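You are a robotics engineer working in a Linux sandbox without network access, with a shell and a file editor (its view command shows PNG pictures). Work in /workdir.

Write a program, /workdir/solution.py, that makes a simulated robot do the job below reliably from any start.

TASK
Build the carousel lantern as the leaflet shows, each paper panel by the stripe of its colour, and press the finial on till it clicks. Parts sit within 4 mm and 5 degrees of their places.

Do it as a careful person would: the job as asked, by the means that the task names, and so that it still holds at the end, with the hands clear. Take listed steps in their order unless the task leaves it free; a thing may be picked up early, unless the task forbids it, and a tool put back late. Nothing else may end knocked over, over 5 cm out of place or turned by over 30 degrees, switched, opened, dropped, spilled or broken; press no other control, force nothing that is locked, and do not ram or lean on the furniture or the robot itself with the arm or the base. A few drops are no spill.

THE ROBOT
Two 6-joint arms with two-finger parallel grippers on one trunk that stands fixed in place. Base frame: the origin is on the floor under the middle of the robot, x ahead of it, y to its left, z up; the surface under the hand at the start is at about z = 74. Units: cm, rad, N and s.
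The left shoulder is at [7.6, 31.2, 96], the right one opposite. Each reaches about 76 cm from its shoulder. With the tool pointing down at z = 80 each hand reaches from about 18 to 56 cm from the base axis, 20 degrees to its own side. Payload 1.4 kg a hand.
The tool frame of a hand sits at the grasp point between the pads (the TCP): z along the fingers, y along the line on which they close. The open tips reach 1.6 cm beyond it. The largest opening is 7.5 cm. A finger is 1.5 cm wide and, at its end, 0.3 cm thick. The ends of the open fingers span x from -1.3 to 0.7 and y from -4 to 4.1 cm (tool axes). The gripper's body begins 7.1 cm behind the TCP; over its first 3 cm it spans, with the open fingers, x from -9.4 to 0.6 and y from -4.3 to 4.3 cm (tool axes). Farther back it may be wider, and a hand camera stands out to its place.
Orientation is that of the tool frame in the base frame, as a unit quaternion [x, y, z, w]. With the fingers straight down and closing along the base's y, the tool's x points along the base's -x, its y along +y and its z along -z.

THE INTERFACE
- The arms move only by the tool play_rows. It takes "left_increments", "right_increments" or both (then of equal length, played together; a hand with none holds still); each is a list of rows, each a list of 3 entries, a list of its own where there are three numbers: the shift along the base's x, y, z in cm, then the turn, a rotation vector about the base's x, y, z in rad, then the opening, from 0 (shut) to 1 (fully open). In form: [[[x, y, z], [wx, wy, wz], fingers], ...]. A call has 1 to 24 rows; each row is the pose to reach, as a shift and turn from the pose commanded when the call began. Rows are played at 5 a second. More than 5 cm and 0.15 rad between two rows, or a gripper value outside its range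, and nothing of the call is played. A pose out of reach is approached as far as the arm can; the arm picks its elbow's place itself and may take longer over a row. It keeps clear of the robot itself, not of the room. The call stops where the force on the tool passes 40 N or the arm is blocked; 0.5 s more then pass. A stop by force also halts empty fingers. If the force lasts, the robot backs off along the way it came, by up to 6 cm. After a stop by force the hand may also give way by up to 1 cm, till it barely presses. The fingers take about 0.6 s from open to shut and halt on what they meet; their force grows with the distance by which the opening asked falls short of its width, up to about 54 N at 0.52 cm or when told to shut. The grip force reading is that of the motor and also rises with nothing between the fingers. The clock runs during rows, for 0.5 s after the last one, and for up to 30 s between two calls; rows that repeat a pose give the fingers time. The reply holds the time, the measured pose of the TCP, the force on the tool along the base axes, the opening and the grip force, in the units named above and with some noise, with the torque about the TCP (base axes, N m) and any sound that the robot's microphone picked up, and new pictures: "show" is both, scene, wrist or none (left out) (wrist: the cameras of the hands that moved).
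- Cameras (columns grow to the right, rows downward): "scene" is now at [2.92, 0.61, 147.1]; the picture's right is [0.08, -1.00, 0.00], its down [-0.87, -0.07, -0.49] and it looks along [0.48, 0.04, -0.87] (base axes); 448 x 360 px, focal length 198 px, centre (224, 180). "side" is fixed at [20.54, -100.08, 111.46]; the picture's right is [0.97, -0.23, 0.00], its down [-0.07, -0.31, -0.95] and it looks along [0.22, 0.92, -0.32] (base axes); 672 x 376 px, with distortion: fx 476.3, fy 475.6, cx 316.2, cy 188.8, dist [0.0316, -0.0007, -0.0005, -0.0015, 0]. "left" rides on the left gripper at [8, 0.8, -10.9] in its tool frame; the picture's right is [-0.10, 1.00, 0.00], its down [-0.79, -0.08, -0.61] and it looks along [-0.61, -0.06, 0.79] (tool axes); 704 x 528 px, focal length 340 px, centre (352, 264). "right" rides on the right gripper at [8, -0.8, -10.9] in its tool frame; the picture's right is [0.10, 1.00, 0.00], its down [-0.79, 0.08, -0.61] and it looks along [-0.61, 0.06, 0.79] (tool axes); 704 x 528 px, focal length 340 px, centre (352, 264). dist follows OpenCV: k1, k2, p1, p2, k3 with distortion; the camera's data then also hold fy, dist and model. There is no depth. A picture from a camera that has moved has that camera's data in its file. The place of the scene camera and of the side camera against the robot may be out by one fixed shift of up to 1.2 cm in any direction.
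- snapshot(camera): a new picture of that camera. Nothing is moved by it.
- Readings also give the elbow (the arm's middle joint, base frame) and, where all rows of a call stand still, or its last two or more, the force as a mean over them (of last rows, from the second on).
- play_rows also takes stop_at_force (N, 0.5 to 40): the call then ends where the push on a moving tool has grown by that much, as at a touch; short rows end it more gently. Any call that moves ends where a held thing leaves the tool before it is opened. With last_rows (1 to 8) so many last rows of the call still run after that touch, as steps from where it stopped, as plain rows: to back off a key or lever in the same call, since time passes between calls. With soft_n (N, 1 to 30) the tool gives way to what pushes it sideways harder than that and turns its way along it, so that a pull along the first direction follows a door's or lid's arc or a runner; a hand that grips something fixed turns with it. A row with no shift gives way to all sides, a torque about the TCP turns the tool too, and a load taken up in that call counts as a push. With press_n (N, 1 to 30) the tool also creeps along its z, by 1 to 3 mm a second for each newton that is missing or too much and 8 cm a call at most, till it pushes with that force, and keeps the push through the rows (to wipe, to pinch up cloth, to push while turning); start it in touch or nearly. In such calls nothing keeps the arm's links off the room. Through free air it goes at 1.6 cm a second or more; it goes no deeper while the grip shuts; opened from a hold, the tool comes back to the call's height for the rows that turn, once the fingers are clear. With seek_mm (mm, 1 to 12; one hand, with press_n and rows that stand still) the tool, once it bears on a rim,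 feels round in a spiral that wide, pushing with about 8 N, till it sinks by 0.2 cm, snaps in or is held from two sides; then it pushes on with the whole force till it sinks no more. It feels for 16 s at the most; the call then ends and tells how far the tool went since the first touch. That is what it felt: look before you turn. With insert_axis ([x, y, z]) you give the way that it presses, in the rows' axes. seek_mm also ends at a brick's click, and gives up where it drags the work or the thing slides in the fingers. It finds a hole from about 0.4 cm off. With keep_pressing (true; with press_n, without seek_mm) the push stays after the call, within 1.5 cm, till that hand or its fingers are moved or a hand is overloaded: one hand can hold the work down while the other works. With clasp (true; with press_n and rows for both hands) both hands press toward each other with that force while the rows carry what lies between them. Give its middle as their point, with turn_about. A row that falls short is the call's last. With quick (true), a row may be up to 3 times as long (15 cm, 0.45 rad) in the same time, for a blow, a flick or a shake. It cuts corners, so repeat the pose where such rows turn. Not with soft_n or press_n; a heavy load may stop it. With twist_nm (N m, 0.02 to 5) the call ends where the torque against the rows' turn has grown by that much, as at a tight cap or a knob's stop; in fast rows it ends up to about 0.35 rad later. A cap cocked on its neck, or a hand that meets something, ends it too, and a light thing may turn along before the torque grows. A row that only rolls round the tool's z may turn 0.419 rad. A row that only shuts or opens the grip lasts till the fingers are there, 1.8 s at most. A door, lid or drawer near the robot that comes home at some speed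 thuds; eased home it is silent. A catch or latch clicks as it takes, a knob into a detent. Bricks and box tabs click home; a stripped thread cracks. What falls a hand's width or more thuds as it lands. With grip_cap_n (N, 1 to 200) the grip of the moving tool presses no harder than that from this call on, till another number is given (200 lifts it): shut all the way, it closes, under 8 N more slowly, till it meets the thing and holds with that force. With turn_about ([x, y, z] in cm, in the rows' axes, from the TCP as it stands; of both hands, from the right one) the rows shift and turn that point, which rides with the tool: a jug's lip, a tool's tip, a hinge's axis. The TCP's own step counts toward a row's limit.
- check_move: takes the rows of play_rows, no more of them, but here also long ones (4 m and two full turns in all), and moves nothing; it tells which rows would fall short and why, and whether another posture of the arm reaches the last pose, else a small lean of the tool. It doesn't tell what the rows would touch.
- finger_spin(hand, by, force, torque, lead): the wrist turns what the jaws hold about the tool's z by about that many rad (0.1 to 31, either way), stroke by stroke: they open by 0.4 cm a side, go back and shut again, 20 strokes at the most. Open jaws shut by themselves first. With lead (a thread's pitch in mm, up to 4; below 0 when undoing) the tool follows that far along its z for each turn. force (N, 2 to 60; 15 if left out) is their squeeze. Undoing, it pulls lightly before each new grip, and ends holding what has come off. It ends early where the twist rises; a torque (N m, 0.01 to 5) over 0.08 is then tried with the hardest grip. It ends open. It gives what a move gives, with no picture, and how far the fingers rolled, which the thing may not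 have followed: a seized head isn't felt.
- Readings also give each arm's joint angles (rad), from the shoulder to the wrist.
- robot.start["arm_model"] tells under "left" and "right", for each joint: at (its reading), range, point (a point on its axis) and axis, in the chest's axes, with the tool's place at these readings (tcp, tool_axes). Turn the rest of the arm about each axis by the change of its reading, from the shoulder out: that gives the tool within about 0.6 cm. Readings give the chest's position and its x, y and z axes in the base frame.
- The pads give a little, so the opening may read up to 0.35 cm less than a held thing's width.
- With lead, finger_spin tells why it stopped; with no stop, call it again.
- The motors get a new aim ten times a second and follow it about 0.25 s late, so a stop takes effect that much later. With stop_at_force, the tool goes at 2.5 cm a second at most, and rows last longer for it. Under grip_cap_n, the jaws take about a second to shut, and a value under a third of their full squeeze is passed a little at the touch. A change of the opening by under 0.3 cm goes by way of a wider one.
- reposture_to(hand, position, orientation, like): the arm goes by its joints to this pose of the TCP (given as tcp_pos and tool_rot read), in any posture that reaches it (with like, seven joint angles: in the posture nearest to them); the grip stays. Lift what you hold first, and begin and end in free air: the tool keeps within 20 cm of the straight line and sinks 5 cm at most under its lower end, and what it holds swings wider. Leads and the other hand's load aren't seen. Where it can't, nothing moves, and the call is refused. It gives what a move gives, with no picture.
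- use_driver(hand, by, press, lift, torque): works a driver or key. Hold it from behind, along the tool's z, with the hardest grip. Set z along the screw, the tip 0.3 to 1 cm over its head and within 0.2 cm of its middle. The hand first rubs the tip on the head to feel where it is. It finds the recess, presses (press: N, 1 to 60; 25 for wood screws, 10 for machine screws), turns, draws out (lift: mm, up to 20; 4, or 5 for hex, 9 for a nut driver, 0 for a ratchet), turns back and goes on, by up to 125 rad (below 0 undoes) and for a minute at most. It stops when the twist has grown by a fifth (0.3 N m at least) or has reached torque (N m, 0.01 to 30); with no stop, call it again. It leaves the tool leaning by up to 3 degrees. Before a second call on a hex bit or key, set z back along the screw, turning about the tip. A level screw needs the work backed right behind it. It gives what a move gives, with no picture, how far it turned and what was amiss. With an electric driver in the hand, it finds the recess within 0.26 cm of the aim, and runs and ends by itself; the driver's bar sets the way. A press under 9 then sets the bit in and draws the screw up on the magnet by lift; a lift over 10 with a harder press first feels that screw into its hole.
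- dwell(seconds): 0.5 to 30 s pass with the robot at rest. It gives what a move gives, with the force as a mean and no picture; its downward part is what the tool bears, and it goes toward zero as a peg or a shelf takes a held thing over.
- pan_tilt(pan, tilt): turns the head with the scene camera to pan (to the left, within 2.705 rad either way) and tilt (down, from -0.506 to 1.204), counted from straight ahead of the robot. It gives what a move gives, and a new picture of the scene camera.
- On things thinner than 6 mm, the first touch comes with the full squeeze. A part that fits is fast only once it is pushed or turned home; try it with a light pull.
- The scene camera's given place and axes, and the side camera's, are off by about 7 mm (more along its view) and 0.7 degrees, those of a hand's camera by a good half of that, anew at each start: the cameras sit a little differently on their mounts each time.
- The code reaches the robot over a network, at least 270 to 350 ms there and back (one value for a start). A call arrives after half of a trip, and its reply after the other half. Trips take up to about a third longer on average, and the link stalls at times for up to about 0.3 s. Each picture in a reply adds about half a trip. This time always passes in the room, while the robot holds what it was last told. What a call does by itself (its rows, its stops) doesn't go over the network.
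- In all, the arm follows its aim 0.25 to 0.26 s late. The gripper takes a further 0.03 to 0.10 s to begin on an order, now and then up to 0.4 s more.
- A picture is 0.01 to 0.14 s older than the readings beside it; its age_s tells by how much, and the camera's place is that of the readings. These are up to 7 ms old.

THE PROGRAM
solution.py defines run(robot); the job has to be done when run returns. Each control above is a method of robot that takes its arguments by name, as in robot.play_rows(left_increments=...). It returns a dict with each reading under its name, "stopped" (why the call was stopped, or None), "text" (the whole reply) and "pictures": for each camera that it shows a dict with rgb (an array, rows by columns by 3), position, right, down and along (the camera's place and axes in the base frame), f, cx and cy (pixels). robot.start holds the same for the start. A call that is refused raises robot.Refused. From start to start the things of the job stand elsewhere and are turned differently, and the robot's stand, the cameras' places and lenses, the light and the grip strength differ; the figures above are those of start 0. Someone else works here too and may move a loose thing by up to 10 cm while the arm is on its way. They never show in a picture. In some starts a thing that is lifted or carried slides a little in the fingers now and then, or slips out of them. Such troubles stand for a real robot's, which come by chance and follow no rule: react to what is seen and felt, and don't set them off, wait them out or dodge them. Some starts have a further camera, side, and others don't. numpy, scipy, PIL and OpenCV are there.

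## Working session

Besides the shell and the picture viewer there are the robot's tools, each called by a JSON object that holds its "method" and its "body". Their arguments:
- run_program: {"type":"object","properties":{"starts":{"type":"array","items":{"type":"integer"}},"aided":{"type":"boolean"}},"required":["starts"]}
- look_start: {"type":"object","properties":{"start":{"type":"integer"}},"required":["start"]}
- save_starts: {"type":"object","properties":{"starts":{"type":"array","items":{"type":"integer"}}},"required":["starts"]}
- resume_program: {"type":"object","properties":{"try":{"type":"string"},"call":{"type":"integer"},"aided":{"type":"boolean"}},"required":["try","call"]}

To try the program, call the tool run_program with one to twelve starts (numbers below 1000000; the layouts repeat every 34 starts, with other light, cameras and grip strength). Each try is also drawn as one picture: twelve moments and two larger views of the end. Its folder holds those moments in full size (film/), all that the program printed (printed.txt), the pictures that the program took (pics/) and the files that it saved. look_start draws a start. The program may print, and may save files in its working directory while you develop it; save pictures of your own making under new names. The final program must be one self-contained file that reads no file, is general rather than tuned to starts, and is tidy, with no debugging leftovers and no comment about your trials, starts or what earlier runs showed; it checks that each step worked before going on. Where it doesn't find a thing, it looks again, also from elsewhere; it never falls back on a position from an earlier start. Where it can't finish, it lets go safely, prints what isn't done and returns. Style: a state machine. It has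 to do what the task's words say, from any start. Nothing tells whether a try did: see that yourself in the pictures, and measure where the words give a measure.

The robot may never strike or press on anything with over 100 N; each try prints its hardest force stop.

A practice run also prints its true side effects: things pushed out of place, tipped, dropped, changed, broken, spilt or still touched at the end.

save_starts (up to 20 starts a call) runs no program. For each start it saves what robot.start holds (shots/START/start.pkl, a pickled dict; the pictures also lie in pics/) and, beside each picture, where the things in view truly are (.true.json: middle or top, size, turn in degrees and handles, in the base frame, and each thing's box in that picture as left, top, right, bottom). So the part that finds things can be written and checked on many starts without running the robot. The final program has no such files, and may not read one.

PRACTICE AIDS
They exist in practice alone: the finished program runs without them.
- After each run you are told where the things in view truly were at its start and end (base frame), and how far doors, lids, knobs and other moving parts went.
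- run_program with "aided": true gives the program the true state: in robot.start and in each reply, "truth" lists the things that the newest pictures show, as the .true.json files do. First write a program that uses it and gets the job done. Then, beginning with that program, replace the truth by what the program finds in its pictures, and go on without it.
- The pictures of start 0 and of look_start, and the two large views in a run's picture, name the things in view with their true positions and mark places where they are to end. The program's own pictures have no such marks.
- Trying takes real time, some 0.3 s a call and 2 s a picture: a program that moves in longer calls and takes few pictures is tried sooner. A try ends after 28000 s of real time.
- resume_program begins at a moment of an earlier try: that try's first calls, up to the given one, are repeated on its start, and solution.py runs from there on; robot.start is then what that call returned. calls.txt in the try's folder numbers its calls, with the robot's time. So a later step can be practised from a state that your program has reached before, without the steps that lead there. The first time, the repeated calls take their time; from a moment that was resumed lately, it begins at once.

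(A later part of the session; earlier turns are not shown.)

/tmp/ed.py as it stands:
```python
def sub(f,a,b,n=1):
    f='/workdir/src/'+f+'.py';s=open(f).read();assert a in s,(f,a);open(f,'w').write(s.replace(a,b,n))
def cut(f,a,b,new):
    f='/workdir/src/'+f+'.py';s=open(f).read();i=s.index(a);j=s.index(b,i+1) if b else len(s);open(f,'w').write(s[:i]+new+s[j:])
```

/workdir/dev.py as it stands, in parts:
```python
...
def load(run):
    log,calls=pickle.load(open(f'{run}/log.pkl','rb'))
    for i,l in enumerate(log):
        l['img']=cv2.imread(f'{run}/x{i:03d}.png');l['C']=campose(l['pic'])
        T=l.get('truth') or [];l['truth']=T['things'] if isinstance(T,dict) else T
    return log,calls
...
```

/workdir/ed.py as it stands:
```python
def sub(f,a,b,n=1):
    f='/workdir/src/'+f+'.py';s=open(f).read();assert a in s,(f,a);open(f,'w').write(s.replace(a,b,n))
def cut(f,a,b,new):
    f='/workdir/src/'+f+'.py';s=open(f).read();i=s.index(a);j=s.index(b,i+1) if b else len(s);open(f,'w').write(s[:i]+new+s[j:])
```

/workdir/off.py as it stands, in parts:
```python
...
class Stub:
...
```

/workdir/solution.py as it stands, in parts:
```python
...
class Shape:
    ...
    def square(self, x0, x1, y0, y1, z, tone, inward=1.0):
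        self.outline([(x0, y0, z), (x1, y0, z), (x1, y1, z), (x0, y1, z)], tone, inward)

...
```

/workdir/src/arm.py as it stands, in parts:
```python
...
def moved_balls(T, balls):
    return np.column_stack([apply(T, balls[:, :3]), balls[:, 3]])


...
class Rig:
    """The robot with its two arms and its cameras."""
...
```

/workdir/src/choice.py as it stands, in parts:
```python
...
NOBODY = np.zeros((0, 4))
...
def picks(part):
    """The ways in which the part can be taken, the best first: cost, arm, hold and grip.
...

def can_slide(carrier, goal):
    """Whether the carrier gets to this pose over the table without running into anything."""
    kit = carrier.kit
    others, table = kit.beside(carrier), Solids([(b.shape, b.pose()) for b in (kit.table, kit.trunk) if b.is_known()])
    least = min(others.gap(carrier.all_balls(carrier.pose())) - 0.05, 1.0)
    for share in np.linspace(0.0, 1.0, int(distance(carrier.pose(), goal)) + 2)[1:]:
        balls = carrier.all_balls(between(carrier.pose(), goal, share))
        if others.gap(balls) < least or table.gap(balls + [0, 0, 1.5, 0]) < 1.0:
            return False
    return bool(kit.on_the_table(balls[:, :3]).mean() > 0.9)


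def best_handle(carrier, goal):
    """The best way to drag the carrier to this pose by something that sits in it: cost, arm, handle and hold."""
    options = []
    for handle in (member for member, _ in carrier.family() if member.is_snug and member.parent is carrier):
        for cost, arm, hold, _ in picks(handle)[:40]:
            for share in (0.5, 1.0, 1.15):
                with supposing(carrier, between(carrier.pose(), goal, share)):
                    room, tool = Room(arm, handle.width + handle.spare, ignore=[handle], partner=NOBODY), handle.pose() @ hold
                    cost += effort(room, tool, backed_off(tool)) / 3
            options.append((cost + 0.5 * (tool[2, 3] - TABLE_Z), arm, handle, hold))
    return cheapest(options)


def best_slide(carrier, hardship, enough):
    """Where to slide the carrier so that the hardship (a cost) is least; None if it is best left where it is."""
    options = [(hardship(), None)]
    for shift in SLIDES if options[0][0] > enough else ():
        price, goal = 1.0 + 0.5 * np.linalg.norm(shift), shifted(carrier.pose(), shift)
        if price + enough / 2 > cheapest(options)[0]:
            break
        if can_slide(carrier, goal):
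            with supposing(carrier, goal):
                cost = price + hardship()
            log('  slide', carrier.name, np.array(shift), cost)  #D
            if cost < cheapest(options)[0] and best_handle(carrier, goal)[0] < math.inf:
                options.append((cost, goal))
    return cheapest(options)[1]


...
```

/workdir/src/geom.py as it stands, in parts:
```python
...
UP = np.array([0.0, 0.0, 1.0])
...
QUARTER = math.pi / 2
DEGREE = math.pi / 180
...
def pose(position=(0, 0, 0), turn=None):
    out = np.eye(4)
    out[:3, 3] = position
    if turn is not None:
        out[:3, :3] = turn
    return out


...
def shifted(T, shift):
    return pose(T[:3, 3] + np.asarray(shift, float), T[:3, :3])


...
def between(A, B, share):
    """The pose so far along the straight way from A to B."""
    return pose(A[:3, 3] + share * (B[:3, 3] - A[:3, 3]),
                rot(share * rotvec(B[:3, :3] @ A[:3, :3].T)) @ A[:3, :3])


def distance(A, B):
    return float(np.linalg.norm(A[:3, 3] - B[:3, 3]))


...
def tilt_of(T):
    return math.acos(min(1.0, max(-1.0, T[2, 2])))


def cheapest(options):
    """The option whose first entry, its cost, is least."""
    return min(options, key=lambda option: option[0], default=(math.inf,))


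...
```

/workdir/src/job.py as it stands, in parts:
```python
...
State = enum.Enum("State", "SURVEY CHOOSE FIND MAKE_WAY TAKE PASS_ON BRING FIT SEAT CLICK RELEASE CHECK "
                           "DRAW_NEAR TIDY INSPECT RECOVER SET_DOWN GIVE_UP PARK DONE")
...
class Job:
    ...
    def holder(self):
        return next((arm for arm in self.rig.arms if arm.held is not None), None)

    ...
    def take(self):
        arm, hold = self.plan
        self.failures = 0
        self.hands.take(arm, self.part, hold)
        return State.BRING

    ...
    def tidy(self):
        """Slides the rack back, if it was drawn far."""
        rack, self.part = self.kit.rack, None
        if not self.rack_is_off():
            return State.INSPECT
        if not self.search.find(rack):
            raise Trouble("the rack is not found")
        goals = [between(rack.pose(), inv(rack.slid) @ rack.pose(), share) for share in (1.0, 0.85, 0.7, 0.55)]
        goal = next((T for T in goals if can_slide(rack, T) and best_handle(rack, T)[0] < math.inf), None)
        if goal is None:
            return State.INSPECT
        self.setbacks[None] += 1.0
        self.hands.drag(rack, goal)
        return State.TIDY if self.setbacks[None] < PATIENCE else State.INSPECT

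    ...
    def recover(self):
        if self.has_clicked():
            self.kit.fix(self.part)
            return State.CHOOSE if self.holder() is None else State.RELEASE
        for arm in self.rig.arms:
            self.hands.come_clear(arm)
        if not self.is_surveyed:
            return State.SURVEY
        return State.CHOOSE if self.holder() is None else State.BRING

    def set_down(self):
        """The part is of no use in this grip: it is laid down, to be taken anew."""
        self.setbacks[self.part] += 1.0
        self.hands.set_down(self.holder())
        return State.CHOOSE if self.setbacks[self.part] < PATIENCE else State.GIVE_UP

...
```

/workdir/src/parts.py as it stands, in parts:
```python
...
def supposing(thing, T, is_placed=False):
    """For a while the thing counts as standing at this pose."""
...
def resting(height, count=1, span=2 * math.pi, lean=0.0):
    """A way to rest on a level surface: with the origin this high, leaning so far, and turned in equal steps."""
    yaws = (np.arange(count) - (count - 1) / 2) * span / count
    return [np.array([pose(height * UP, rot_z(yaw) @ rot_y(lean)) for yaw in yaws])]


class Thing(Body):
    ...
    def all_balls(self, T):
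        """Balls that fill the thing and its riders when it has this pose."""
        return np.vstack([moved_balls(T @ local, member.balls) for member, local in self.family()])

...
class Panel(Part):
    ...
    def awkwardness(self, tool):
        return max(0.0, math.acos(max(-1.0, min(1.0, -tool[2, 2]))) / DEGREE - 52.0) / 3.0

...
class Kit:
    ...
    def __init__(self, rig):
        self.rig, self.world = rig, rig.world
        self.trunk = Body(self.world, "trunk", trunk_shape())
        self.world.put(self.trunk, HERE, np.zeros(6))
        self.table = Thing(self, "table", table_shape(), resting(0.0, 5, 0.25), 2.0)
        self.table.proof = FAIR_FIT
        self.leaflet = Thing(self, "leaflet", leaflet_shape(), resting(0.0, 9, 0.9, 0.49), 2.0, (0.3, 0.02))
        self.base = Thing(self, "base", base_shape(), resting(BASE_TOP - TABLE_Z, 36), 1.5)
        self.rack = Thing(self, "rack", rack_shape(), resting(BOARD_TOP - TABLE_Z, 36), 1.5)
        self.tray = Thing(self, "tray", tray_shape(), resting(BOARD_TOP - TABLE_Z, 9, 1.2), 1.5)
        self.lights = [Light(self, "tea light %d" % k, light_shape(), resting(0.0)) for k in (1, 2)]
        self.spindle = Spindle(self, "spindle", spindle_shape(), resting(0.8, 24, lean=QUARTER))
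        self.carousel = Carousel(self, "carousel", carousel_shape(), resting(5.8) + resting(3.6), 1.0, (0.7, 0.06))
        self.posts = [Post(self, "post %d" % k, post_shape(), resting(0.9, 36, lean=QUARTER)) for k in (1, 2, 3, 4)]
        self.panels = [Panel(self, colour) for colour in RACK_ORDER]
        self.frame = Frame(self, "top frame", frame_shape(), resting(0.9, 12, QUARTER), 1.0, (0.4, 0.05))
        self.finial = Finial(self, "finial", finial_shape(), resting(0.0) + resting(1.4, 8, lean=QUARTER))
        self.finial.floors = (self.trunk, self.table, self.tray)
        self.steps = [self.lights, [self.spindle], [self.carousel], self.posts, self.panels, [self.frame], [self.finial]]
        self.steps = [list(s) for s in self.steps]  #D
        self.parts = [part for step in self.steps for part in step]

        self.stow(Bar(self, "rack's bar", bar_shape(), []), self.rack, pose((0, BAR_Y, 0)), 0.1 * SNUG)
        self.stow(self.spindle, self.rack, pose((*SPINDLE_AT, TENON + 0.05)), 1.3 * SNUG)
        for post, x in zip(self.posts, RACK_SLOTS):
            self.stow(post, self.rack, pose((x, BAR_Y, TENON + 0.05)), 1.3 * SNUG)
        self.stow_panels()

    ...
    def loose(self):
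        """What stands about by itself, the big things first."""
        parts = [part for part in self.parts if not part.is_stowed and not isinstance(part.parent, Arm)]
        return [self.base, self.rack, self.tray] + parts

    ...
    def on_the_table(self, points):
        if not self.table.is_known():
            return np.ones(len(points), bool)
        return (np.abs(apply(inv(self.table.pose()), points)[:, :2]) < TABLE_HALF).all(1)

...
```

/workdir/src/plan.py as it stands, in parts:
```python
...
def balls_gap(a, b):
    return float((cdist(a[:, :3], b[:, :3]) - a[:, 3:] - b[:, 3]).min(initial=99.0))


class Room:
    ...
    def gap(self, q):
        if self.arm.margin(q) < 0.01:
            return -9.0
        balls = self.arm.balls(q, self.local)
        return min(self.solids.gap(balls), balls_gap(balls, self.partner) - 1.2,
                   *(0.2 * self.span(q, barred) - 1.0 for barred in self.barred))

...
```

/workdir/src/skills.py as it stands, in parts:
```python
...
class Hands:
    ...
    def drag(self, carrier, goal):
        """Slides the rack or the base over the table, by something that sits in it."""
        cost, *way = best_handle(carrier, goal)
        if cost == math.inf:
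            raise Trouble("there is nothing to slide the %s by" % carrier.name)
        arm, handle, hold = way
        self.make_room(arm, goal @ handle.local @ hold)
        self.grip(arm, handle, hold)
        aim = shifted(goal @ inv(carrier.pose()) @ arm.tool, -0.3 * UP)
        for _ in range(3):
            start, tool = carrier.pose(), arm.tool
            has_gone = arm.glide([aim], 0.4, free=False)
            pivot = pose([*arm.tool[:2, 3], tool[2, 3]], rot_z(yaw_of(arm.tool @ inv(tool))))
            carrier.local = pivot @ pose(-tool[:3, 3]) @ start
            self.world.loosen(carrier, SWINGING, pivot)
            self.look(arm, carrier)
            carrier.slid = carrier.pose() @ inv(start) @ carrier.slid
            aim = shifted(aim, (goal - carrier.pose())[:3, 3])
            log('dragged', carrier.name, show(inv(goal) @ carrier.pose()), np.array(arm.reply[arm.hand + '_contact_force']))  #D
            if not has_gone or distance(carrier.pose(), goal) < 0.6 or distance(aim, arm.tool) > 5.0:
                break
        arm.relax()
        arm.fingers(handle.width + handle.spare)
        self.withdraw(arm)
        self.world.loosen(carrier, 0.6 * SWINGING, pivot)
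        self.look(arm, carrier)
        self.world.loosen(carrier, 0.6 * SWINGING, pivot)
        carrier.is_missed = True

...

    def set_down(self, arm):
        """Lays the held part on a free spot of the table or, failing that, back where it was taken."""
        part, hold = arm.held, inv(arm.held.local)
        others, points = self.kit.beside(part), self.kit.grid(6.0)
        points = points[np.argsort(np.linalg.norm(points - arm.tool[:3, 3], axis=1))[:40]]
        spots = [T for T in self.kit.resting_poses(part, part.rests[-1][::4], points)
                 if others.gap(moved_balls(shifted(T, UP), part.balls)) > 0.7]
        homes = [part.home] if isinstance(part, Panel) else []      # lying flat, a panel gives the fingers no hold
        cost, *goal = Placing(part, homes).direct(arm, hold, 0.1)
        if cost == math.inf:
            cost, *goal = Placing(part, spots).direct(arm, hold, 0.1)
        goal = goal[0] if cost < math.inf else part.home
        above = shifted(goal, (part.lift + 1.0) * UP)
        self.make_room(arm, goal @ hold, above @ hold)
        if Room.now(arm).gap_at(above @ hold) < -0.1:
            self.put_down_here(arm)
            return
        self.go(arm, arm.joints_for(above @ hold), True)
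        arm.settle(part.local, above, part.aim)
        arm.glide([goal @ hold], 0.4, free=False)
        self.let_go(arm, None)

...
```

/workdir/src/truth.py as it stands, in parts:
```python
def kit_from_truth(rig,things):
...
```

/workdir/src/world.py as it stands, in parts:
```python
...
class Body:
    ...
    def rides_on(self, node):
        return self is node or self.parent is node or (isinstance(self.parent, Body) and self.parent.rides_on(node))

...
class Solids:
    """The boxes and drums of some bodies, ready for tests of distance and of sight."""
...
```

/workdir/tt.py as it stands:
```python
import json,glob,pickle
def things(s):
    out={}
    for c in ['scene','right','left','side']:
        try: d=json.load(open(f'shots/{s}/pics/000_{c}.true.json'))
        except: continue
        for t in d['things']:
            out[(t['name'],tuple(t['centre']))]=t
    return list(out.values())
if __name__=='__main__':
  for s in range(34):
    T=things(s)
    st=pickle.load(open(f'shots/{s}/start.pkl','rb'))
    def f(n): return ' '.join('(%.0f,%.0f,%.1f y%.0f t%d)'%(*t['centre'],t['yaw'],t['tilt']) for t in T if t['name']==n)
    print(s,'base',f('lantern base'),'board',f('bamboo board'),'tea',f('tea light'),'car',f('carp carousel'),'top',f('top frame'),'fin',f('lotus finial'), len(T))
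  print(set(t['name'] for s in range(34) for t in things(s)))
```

```bash
cd /workdir && export OMP_NUM_THREADS=1 OPENBLAS_NUM_THREADS=1; cat src/truth.py; cat > t62.py <<'E'
import tt
exec(open('off.py').read())
log=lambda *a:None
for s in range(34):
    rig=Rig(Stub(pickle.load(open(f'shots/{s}/start.pkl','rb'))));kit=kit_from_truth(rig,tt.things(s))
    print(s,' '.join('%s %s'%(b.name[:6],b.pose()[:2,3].round().astype(int)) for b in [kit.base,kit.rack,kit.tray,kit.finial,kit.carousel,kit.frame]+kit.lights),'%.1f'%kit.finial.pose()[2,3])
E
python t62.py; ls shots/8/pics
```

```text
def kit_from_truth(rig,things):
    kit=Kit(rig);w=rig.world;g=lambda n:[t for t in things if t['name']==n];flat=[.1,.1,.005,1e-4,1e-4,.01]
    P=lambda t,z,dy=90:pose([*t['centre'][:2],z],rot_z((t['yaw']+dy)*DEGREE))
    w.put(kit.base,P(g('lantern base')[0],BASE_TOP),flat)
    ps=sorted(g('grooved post'),key=lambda t:t['centre'][0]);sp=g('bamboo spindle')[0];R=P(dict(sp,yaw=ps[0]['yaw']),BOARD_TOP)@pose([-8.7,11.5,0]);w.put(kit.rack,R,flat)
    tx,ty=round((R[0,3]-1.5)/5)*5+21,round((R[1,3]+.5)/5)*5-32
    w.put(kit.table,pose([tx,ty,74]),[.3,.3,0,0,0,.003]);w.put(kit.leaflet,pose([tx+1,ty+2,74],rot_y(.5)),[1,1,0,0,0,.03])
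    for b,t in zip(kit.lights,g('tea light')):
        T=P(t,t['centre'][2]-.9)
        if t['tilt']>8:
            u=inv(R)[:3,:3]@(T[:3,3]-R[:3,3]);u=np.sign(u)*(abs(u/[12.5,16.5,99])==abs(u/[12.5,16.5,99]).max());T=pose(t['centre'],rot(np.cross(UP,R[:3,:3]@u)*t['tilt']*DEGREE))@pose([0,0,-.9])
        w.put(b,T,[.2,.2,.1,.003+t['tilt']*.012,.003+t['tilt']*.012,.001])
        if t['centre'][2]>75.65: w.attach(b,kit.rack)
    for t in g('carp carousel'): w.put(kit.carousel,P(t,t['centre'][2]+.67),[.2,.2,.3,.06,.06,.001])
    for t in g('top frame'): w.put(kit.frame,P(t,t['centre'][2]-.9),[.2,.2,.2,.04,.04,.02])
    for t in g('lotus finial'): w.put(kit.finial,P(t,t['centre'][2]-2) if t['tilt']<45 else pose(t['centre'],rot_z(t['yaw']*DEGREE)@rot_y(1.57))@pose([0,0,-2]),[.2,.2,.1,.005,.005,.001])
    tr=[t for t in g('bamboo board') if t['centre'][1]<0];w.put(kit.tray,P(tr[0],BOARD_TOP) if tr else pose([tx-19.5,ty-31,BOARD_TOP]),[.5,.5,.01,1e-4,1e-4,.03])
    return kit
0 base [ 43 -11] rack [42 20] tray [ 42 -43] finial [ 28 -21] carous [ 41 -30] top fr [ 49 -48] tea li [55 20] tea li [24 23] 74.0
1 base [45 -6] rack [46 24] tray [ 46 -38] finial [ 41 -31] carous [ 51 -28] top fr [ 47 -49] tea li [44 15] tea li [ 29 -10] 74.8
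2 base [42 -3] rack [42 30] tray [ 39 -34] finial [ 31 -20] carous [ 43 -24] top fr [ 43 -44] tea li [32 16] tea li [25 42] 74.8
3 base [32 -2] rack [42 30] tray [ 42 -33] finial [ 29 -28] carous [ 46 -24] top fr [ 49 -40] tea li [26 21] tea li [54  8] 74.8
4 base [46  0] rack [46 30] tray [ 46 -35] finial [ 34 -28] carous [ 49 -24] top fr [ 45 -49] tea li [43 18] tea li [30 24] 74.8
5 base [49 -3] rack [46 30] tray [ 46 -33] finial [ 31 -22] carous [ 53 -24] top fr [ 55 -47] tea li [30 48] tea li [31 20] 74.0
6 base [42 -4] rack [46 24] tray [ 46 -38] finial [ 35 -26] carous [ 54 -23] top fr [ 47 -50] tea li [32 22] tea li [72 18] 74.8
7 base [ 46 -18] rack [46 14] tray [ 46 -48] finial [ 30 -37] carous [ 43 -38] top fr [ 49 -59] tea li [29 17] tea li [36 36] 74.0
8 base [ 52 -10] rack [52 20] tray [ 52 -43] finial [ 38 -18] carous [ 50 -34] top fr [ 53 -55] tea li [44 43] tea li [34 -3] 74.0
9 base [36 -8] rack [42 24] tray [ 42 -38] finial [ 31 -23] carous [ 46 -29] top fr [ 34 -50] tea li [25 34] tea li [29 28] 74.8
10 base [ 48 -10] rack [46 20] tray [ 46 -43] finial [ 33 -22] carous [ 48 -33] top fr [ 44 -54] tea li [ 30 -15] tea li [38 41] 74.0
11 base [ 43 -10] rack [42 20] tray [ 40 -42] finial [ 31 -34] carous [ 52 -34] top fr [ 36 -53] tea li [29 16] tea li [57 20] 74.8
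12 base [40 -2] rack [46 30] tray [ 46 -33] finial [ 37 -27] carous [ 52 -23] top fr [ 52 -42] tea li [30 20] tea li [31 31] 74.8
13 base [45 -3] rack [52 30] tray [ 52 -33] finial [ 47 -27] carous [ 56 -24] top fr [ 51 -48] tea li [47 19] tea li [66  4] 74.8
14 base [50 -2] rack [47 30] tray [ 46 -33] finial [ 35 -20] carous [ 49 -22] top fr [ 52 -47] tea li [60 37] tea li [34  6] 74.8
15 base [50 -6] rack [46 24] tray [ 47 -39] finial [ 39 -20] carous [ 56 -27] top fr [ 46 -48] tea li [ 32 -10] tea li [31 13] 74.0
16 base [34  3] rack [42 34] tray [ 42 -28] finial [ 33 -21] carous [51 -9] top fr [ 37 -36] tea li [26 18] tea li [25 30] 74.8
17 base [ 40 -12] rack [46 20] tray [ 46 -42] finial [ 36 -31] carous [ 50 -32] top fr [ 38 -49] tea li [ 56 -15] tea li [30 13] 74.8
18 base [49 -8] rack [46 24] tray [ 45 -39] finial [ 28 -28] carous [ 44 -28] top fr [ 45 -50] tea li [30  8] tea li [ 33 -15] 75.4
19 base [ 41 -14] rack [46 19] tray [ 46 -43] finial [ 35 -35] carous [ 50 -35] top fr [ 49 -58] tea li [33 17] tea li [64 15] 74.8
20 base [ 44 -14] rack [42 20] tray [ 42 -44] finial [ 25 -30] carous [ 46 -33] top fr [ 39 -54] tea li [ 25 -18] tea li [25 26] 74.0
21 base [33 -2] rack [36 30] tray [ 36 -33] finial [ 21 -20] carous [ 43 -23] top fr [ 37 -49] tea li [20 31] tea li [60 42] 74.0
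22 base [49 -5] rack [46 24] tray [ 44 -36] finial [ 44 -22] carous [ 53 -24] top fr [ 51 -50] tea li [30 19] tea li [74 38] 74.8
23 base [42  0] rack [42 30] tray [ 42 -33] finial [ 28 -13] carous [ 44 -23] top fr [ 41 -46] tea li [ 24 -12] tea li [26 21] 75.4
24 base [ 53 -17] rack [52 14] tray [ 52 -48] finial [ 38 -39] carous [ 47 -42] top fr [ 46 -62] tea li [70 20] tea li [46 37] 74.8
25 base [44 -8] rack [42 24] tray [ 42 -38] finial [ 34 -24] carous [ 44 -28] top fr [ 37 -50] tea li [22 26] tea li [24 12] 74.8
26 base [48 -4] rack [52 30] tray [ 50 -34] finial [ 43 -30] carous [ 54 -23] top fr [ 53 -47] tea li [36 13] tea li [71 28] 74.8
27 base [ 33 -10] rack [42 20] tray [ 42 -43] finial [ 26 -25] carous [ 41 -32] top fr [ 49 -55] tea li [32 40] tea li [60 16] 74.0
28 base [ 45 -12] rack [46 20] tray [ 46 -43] finial [ 32 -31] carous [ 47 -32] top fr [ 39 -52] tea li [34 27] tea li [ 30 -20] 74.8
29 base [ 47 -16] rack [46 14] tray [ 46 -48] finial [ 31 -23] carous [ 51 -38] top fr [ 50 -58] tea li [62 15] tea li [39  2] 74.0
30 base [55 -3] rack [52 30] tray [ 48 -34] finial [ 44 -19] carous [ 53 -24] top fr [ 44 -40] tea li [36 -3] tea li [36 18] 74.8
31 base [49 -7] rack [46 24] tray [ 47 -38] finial [ 31 -18] carous [ 52 -28] top fr [ 53 -51] tea li [33 -2] tea li [30 30] 74.0
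32 base [ 42 -10] rack [42 20] tray [ 42 -43] finial [ 26 -21] carous [ 43 -31] top fr [ 39 -51] tea li [37  9] tea li [25 28] 74.0
33 base [44 -6] rack [46 24] tray [ 46 -38] finial [ 30 -31] carous [ 46 -26] top fr [ 42 -45] tea li [66 24] tea li [28 16] 74.0
000_left.json
000_left.png
000_left.true.json
000_right.json
000_right.png
000_right.true.json
000_scene.json
000_scene.png
000_scene.true.json
000_side.json
000_side.png
000_side.true.json
```

```bash
cd /workdir && export OMP_NUM_THREADS=1 OPENBLAS_NUM_THREADS=1; cat > /tmp/e3.py <<'E'
exec(open('/workdir/ed.py').read())
cut('choice','def can_slide','def best_handle','''def in_the_way(carrier, goal):
    """The things that the carrier would run into when it is slid to this pose; the table, if it would leave that."""
    kit, here = carrier.kit, carrier.all_balls(carrier.pose())
    shares = np.linspace(0.0, 1.0, int(distance(carrier.pose(), goal)) + 2)[1:]
    swept = np.vstack([carrier.all_balls(between(carrier.pose(), goal, share)) for share in shares])
    found = [kit.table] * bool(kit.on_the_table(carrier.all_balls(goal)[:, :3]).mean() < 0.9)
    for thing in kit.world.things():
        solids, rise = Solids([(thing.shape, thing.pose())]), [0, 0, 1.5 * (thing in (kit.table, kit.trunk)), 0]
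        if not thing.rides_on(carrier) and solids.gap(swept + rise) < min(solids.gap(here + rise) - 0.05, 1.0):
            found.append(thing)
    return found


''')
cut('choice','        if can_slide(carrier, goal):','    return cheapest(options)[1]','''        blockers = in_the_way(carrier, goal)
        if all(thing in carrier.kit.loose() and thing.is_small for thing in blockers):
            with supposing(carrier, goal):
                cost = price + 6.0 * len(blockers) + hardship()
            log('  slide', carrier.name, np.array(shift), cost, len(blockers))  #D
            if cost < cheapest(options)[0] and best_handle(carrier, goal)[0] < math.inf and all(map(picks, blockers)):
                options.append((cost, goal))
''')
sub('job','if can_slide(rack, T) and','if not in_the_way(rack, T) and')
sub('skills','''        """Slides the rack or the base over the table, by something that sits in it."""
''','''        """Slides the rack or the base over the table, by something that sits in it; small parts are laid aside first."""
        for part in in_the_way(carrier, goal):
            _, arm, hold, _ = picks(part)[0]
            self.take(arm, part, hold)
            self.set_down(arm, carrier.all_balls(goal))
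''')
sub('skills','''    def set_down(self, arm):
        """Lays the held part on a free spot of the table or, failing that, back where it was taken."""''','''    def set_down(self, arm, shunned=NOBODY):
        """Lays the held part on a free spot of the table, away from these balls, or else back where it was taken."""''')
sub('skills','''                 if others.gap(moved_balls(shifted(T, UP), part.balls)) > 0.7]''','''                 if others.gap(moved_balls(shifted(T, UP), part.balls)) > 0.7
                 and balls_gap(moved_balls(T, part.balls), shunned) > 6.0]''')
sub('parts','resting(0.0) + resting(1.4, 8, lean=QUARTER))','resting(1.4, 8, lean=QUARTER) + resting(0.0))')
sub('job','''        return State.CHOOSE if self.holder() is None else State.BRING

''','''        if self.holder() is None:
            return State.CHOOSE
        return State.BRING if self.holder().held is self.part else State.SET_DOWN

''')
E
python /tmp/e3.py; grep -n "kit.world.things\|def things" src/*.py | head; (timeout 570 python dry.py 8 & timeout 570 python dry.py 24; wait); grep -h "way\|pick\|dragged\|TROUBLE\|slide base" /tmp/dry/log8.txt | cut -c1-100 | tail -62
```

```text
src/choice.py:163:    for thing in kit.world.things():
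src/world.py:58:    def things(self):
The lantern is built and the finial has clicked.
8 sim 993 calls 343 pics 335 cpu 151 passes 2 drags 3 nowatch 0 []
The lantern is built and the finial has clicked.
24 sim 1003 calls 335 pics 334 cpu 156 passes 3 drags 3 nowatch 0 []
  50 pick tea light 2 1.17 right
  65 way 0.92 0.92 1 slack 0.00
  92 pick tea light 1 4.03 left
 109 way 1.29 13.29 1 slack 1.00
 146 pick spindle 0.92 left
 161 way 0.03 0.03 1 slack 0.00
 194   slide base [-2.  0.  0.] inf 0
 194   slide base [2. 0. 0.] inf 0
 194   slide base [ 0.  -2.5  0. ] inf 0
 194   slide base [-2.  -2.5  0. ] inf 0
 194   slide base [ 2.  -2.5  0. ] inf 0
 194   slide base [-4.  0.  0.] inf 1
 194   slide base [-4.  -2.5  0. ] inf 1
 194   slide base [-6.  0.  0.] inf 1
 194   slide base [-6.  -2.5  0. ] inf 1
 194   slide base [-8.  0.  0.] 16.28 1
 194   slide base [-8.  -2.5  0. ] 17.04 1
 194   slide base [-10.   0.   0.] 14.37 1
 194   slide base [-10.   -2.5   0. ] 15.53 1
 194   slide base [-12.   0.   0.] 15.41 1
 194   slide base [-12.   -2.5   0. ] 14.92 1
 246 dragged base mm[-0.1 -0.0 0.0] deg[0.0 0.0 -0.0] [0 0 0]
 256 pick carousel 0.00 right
 271 way 0.00 0.00 1 slack 0.00
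 300 pick post 1 15.71 left
 316 way inf 12.63 5 slack 1.00
 342 way 0.23 0.23 1 slack 0.00
 374 pick post 2 1.78 left
 390 way 0.00 0.00 1 slack 0.00
 425 pick post 3 7.71 right
 449 way 1.58 1.58 1 slack 0.00
 486 pick post 4 2.28 left
 503 way 0.00 0.00 1 slack 0.00
 532 pick green panel 11.95 right
 555 way 9.99 9.99 1 slack 0.00
 600 pick red panel 1.95 left
 617 way 0.02 0.02 1 slack 0.00
 666 pick blue panel 6.90 left
 682 way 1.52 1.52 1 slack 0.00
 726 pick yellow panel inf []
 746 dragged rack mm[-0.1 -0.0 -0.0] deg[0.0 0.0 -0.0] [0 0 0]
 755 pick yellow panel 11.23 left
 770 way inf 7.58 5 slack 1.00
 796 way 0.00 0.00 1 slack 0.00
 840 pick top frame 0.43 right
 857 way 0.00 0.00 1 slack 0.00
 897 pick finial 0.25 right
 910 way 0.00 0.00 1 slack 0.00
 969 dragged rack mm[-0.1 -0.0 -0.0] deg[0.0 0.0 -0.0] [0 0 0]
```

```bash
cd /workdir && export OMP_NUM_THREADS=1 OPENBLAS_NUM_THREADS=1; cat mk.sh; cat > src/head.py <<'E'
"""Builds the carousel lantern with two soft arms.

The arms' readings are only roughly true, so the hands' cameras measure everything: the edges of known shapes are
matched in the pictures, and one Kalman filter holds the poses of all things together with the errors of both arms
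and cameras. For each part, in the leaflet's order, a state machine (`Job`) chooses a hand and a grip, takes the part,
passes it to the other hand if need be, lines it up while the free hand watches from the side, feels it into its
place, lets go, and looks whether it sits right. A step that fails is backed out of and done anew.

Lengths are in cm, angles in rad, and poses are 4 x 4 matrices in the robot's base frame.
"""
E
python - <<'E'
exec(open('/workdir/ed.py').read())
sub('parts','return max(0.0, math.acos(max(-1.0, min(1.0, -tool[2, 2]))) / DEGREE - 52.0) / 3.0','return np.square(max(0.0, 130.0 - tilt_of(tool) / DEGREE) / 7.0)')
E
grep -n "def tilt_of" -A3 src/geom.py; ./mk.sh && python -m pyflakes solution.py; wc solution.py; ./mk.sh d; python -c "import ast;ast.parse(open('solution.py').read())"; cp -r src old/src7
```

```text
#!/bin/sh
# ./mk.sh d  -> debug build;  ./mk.sh -> final build
cd /workdir; F="src/geom.py src/kin.py src/shapes.py src/world.py src/vision.py src/arm.py src/plan.py src/parts.py src/choice.py src/skills.py src/job.py"
if [ "$1" = d ]; then shift; cat $F src/debug.py $(for m in "$@"; do echo src/$m.py; done) > solution.py; else cat src/head.py $F | grep -v '#D$' > solution.py; fi
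python -m py_compile solution.py; wc -l solution.py
121:def tilt_of(T):
122-    return math.acos(min(1.0, max(-1.0, T[2, 2])))
123-
124-
3234 solution.py
  3234  18874 152779 solution.py
3294 solution.py
python3.13: No module named pyflakes
```

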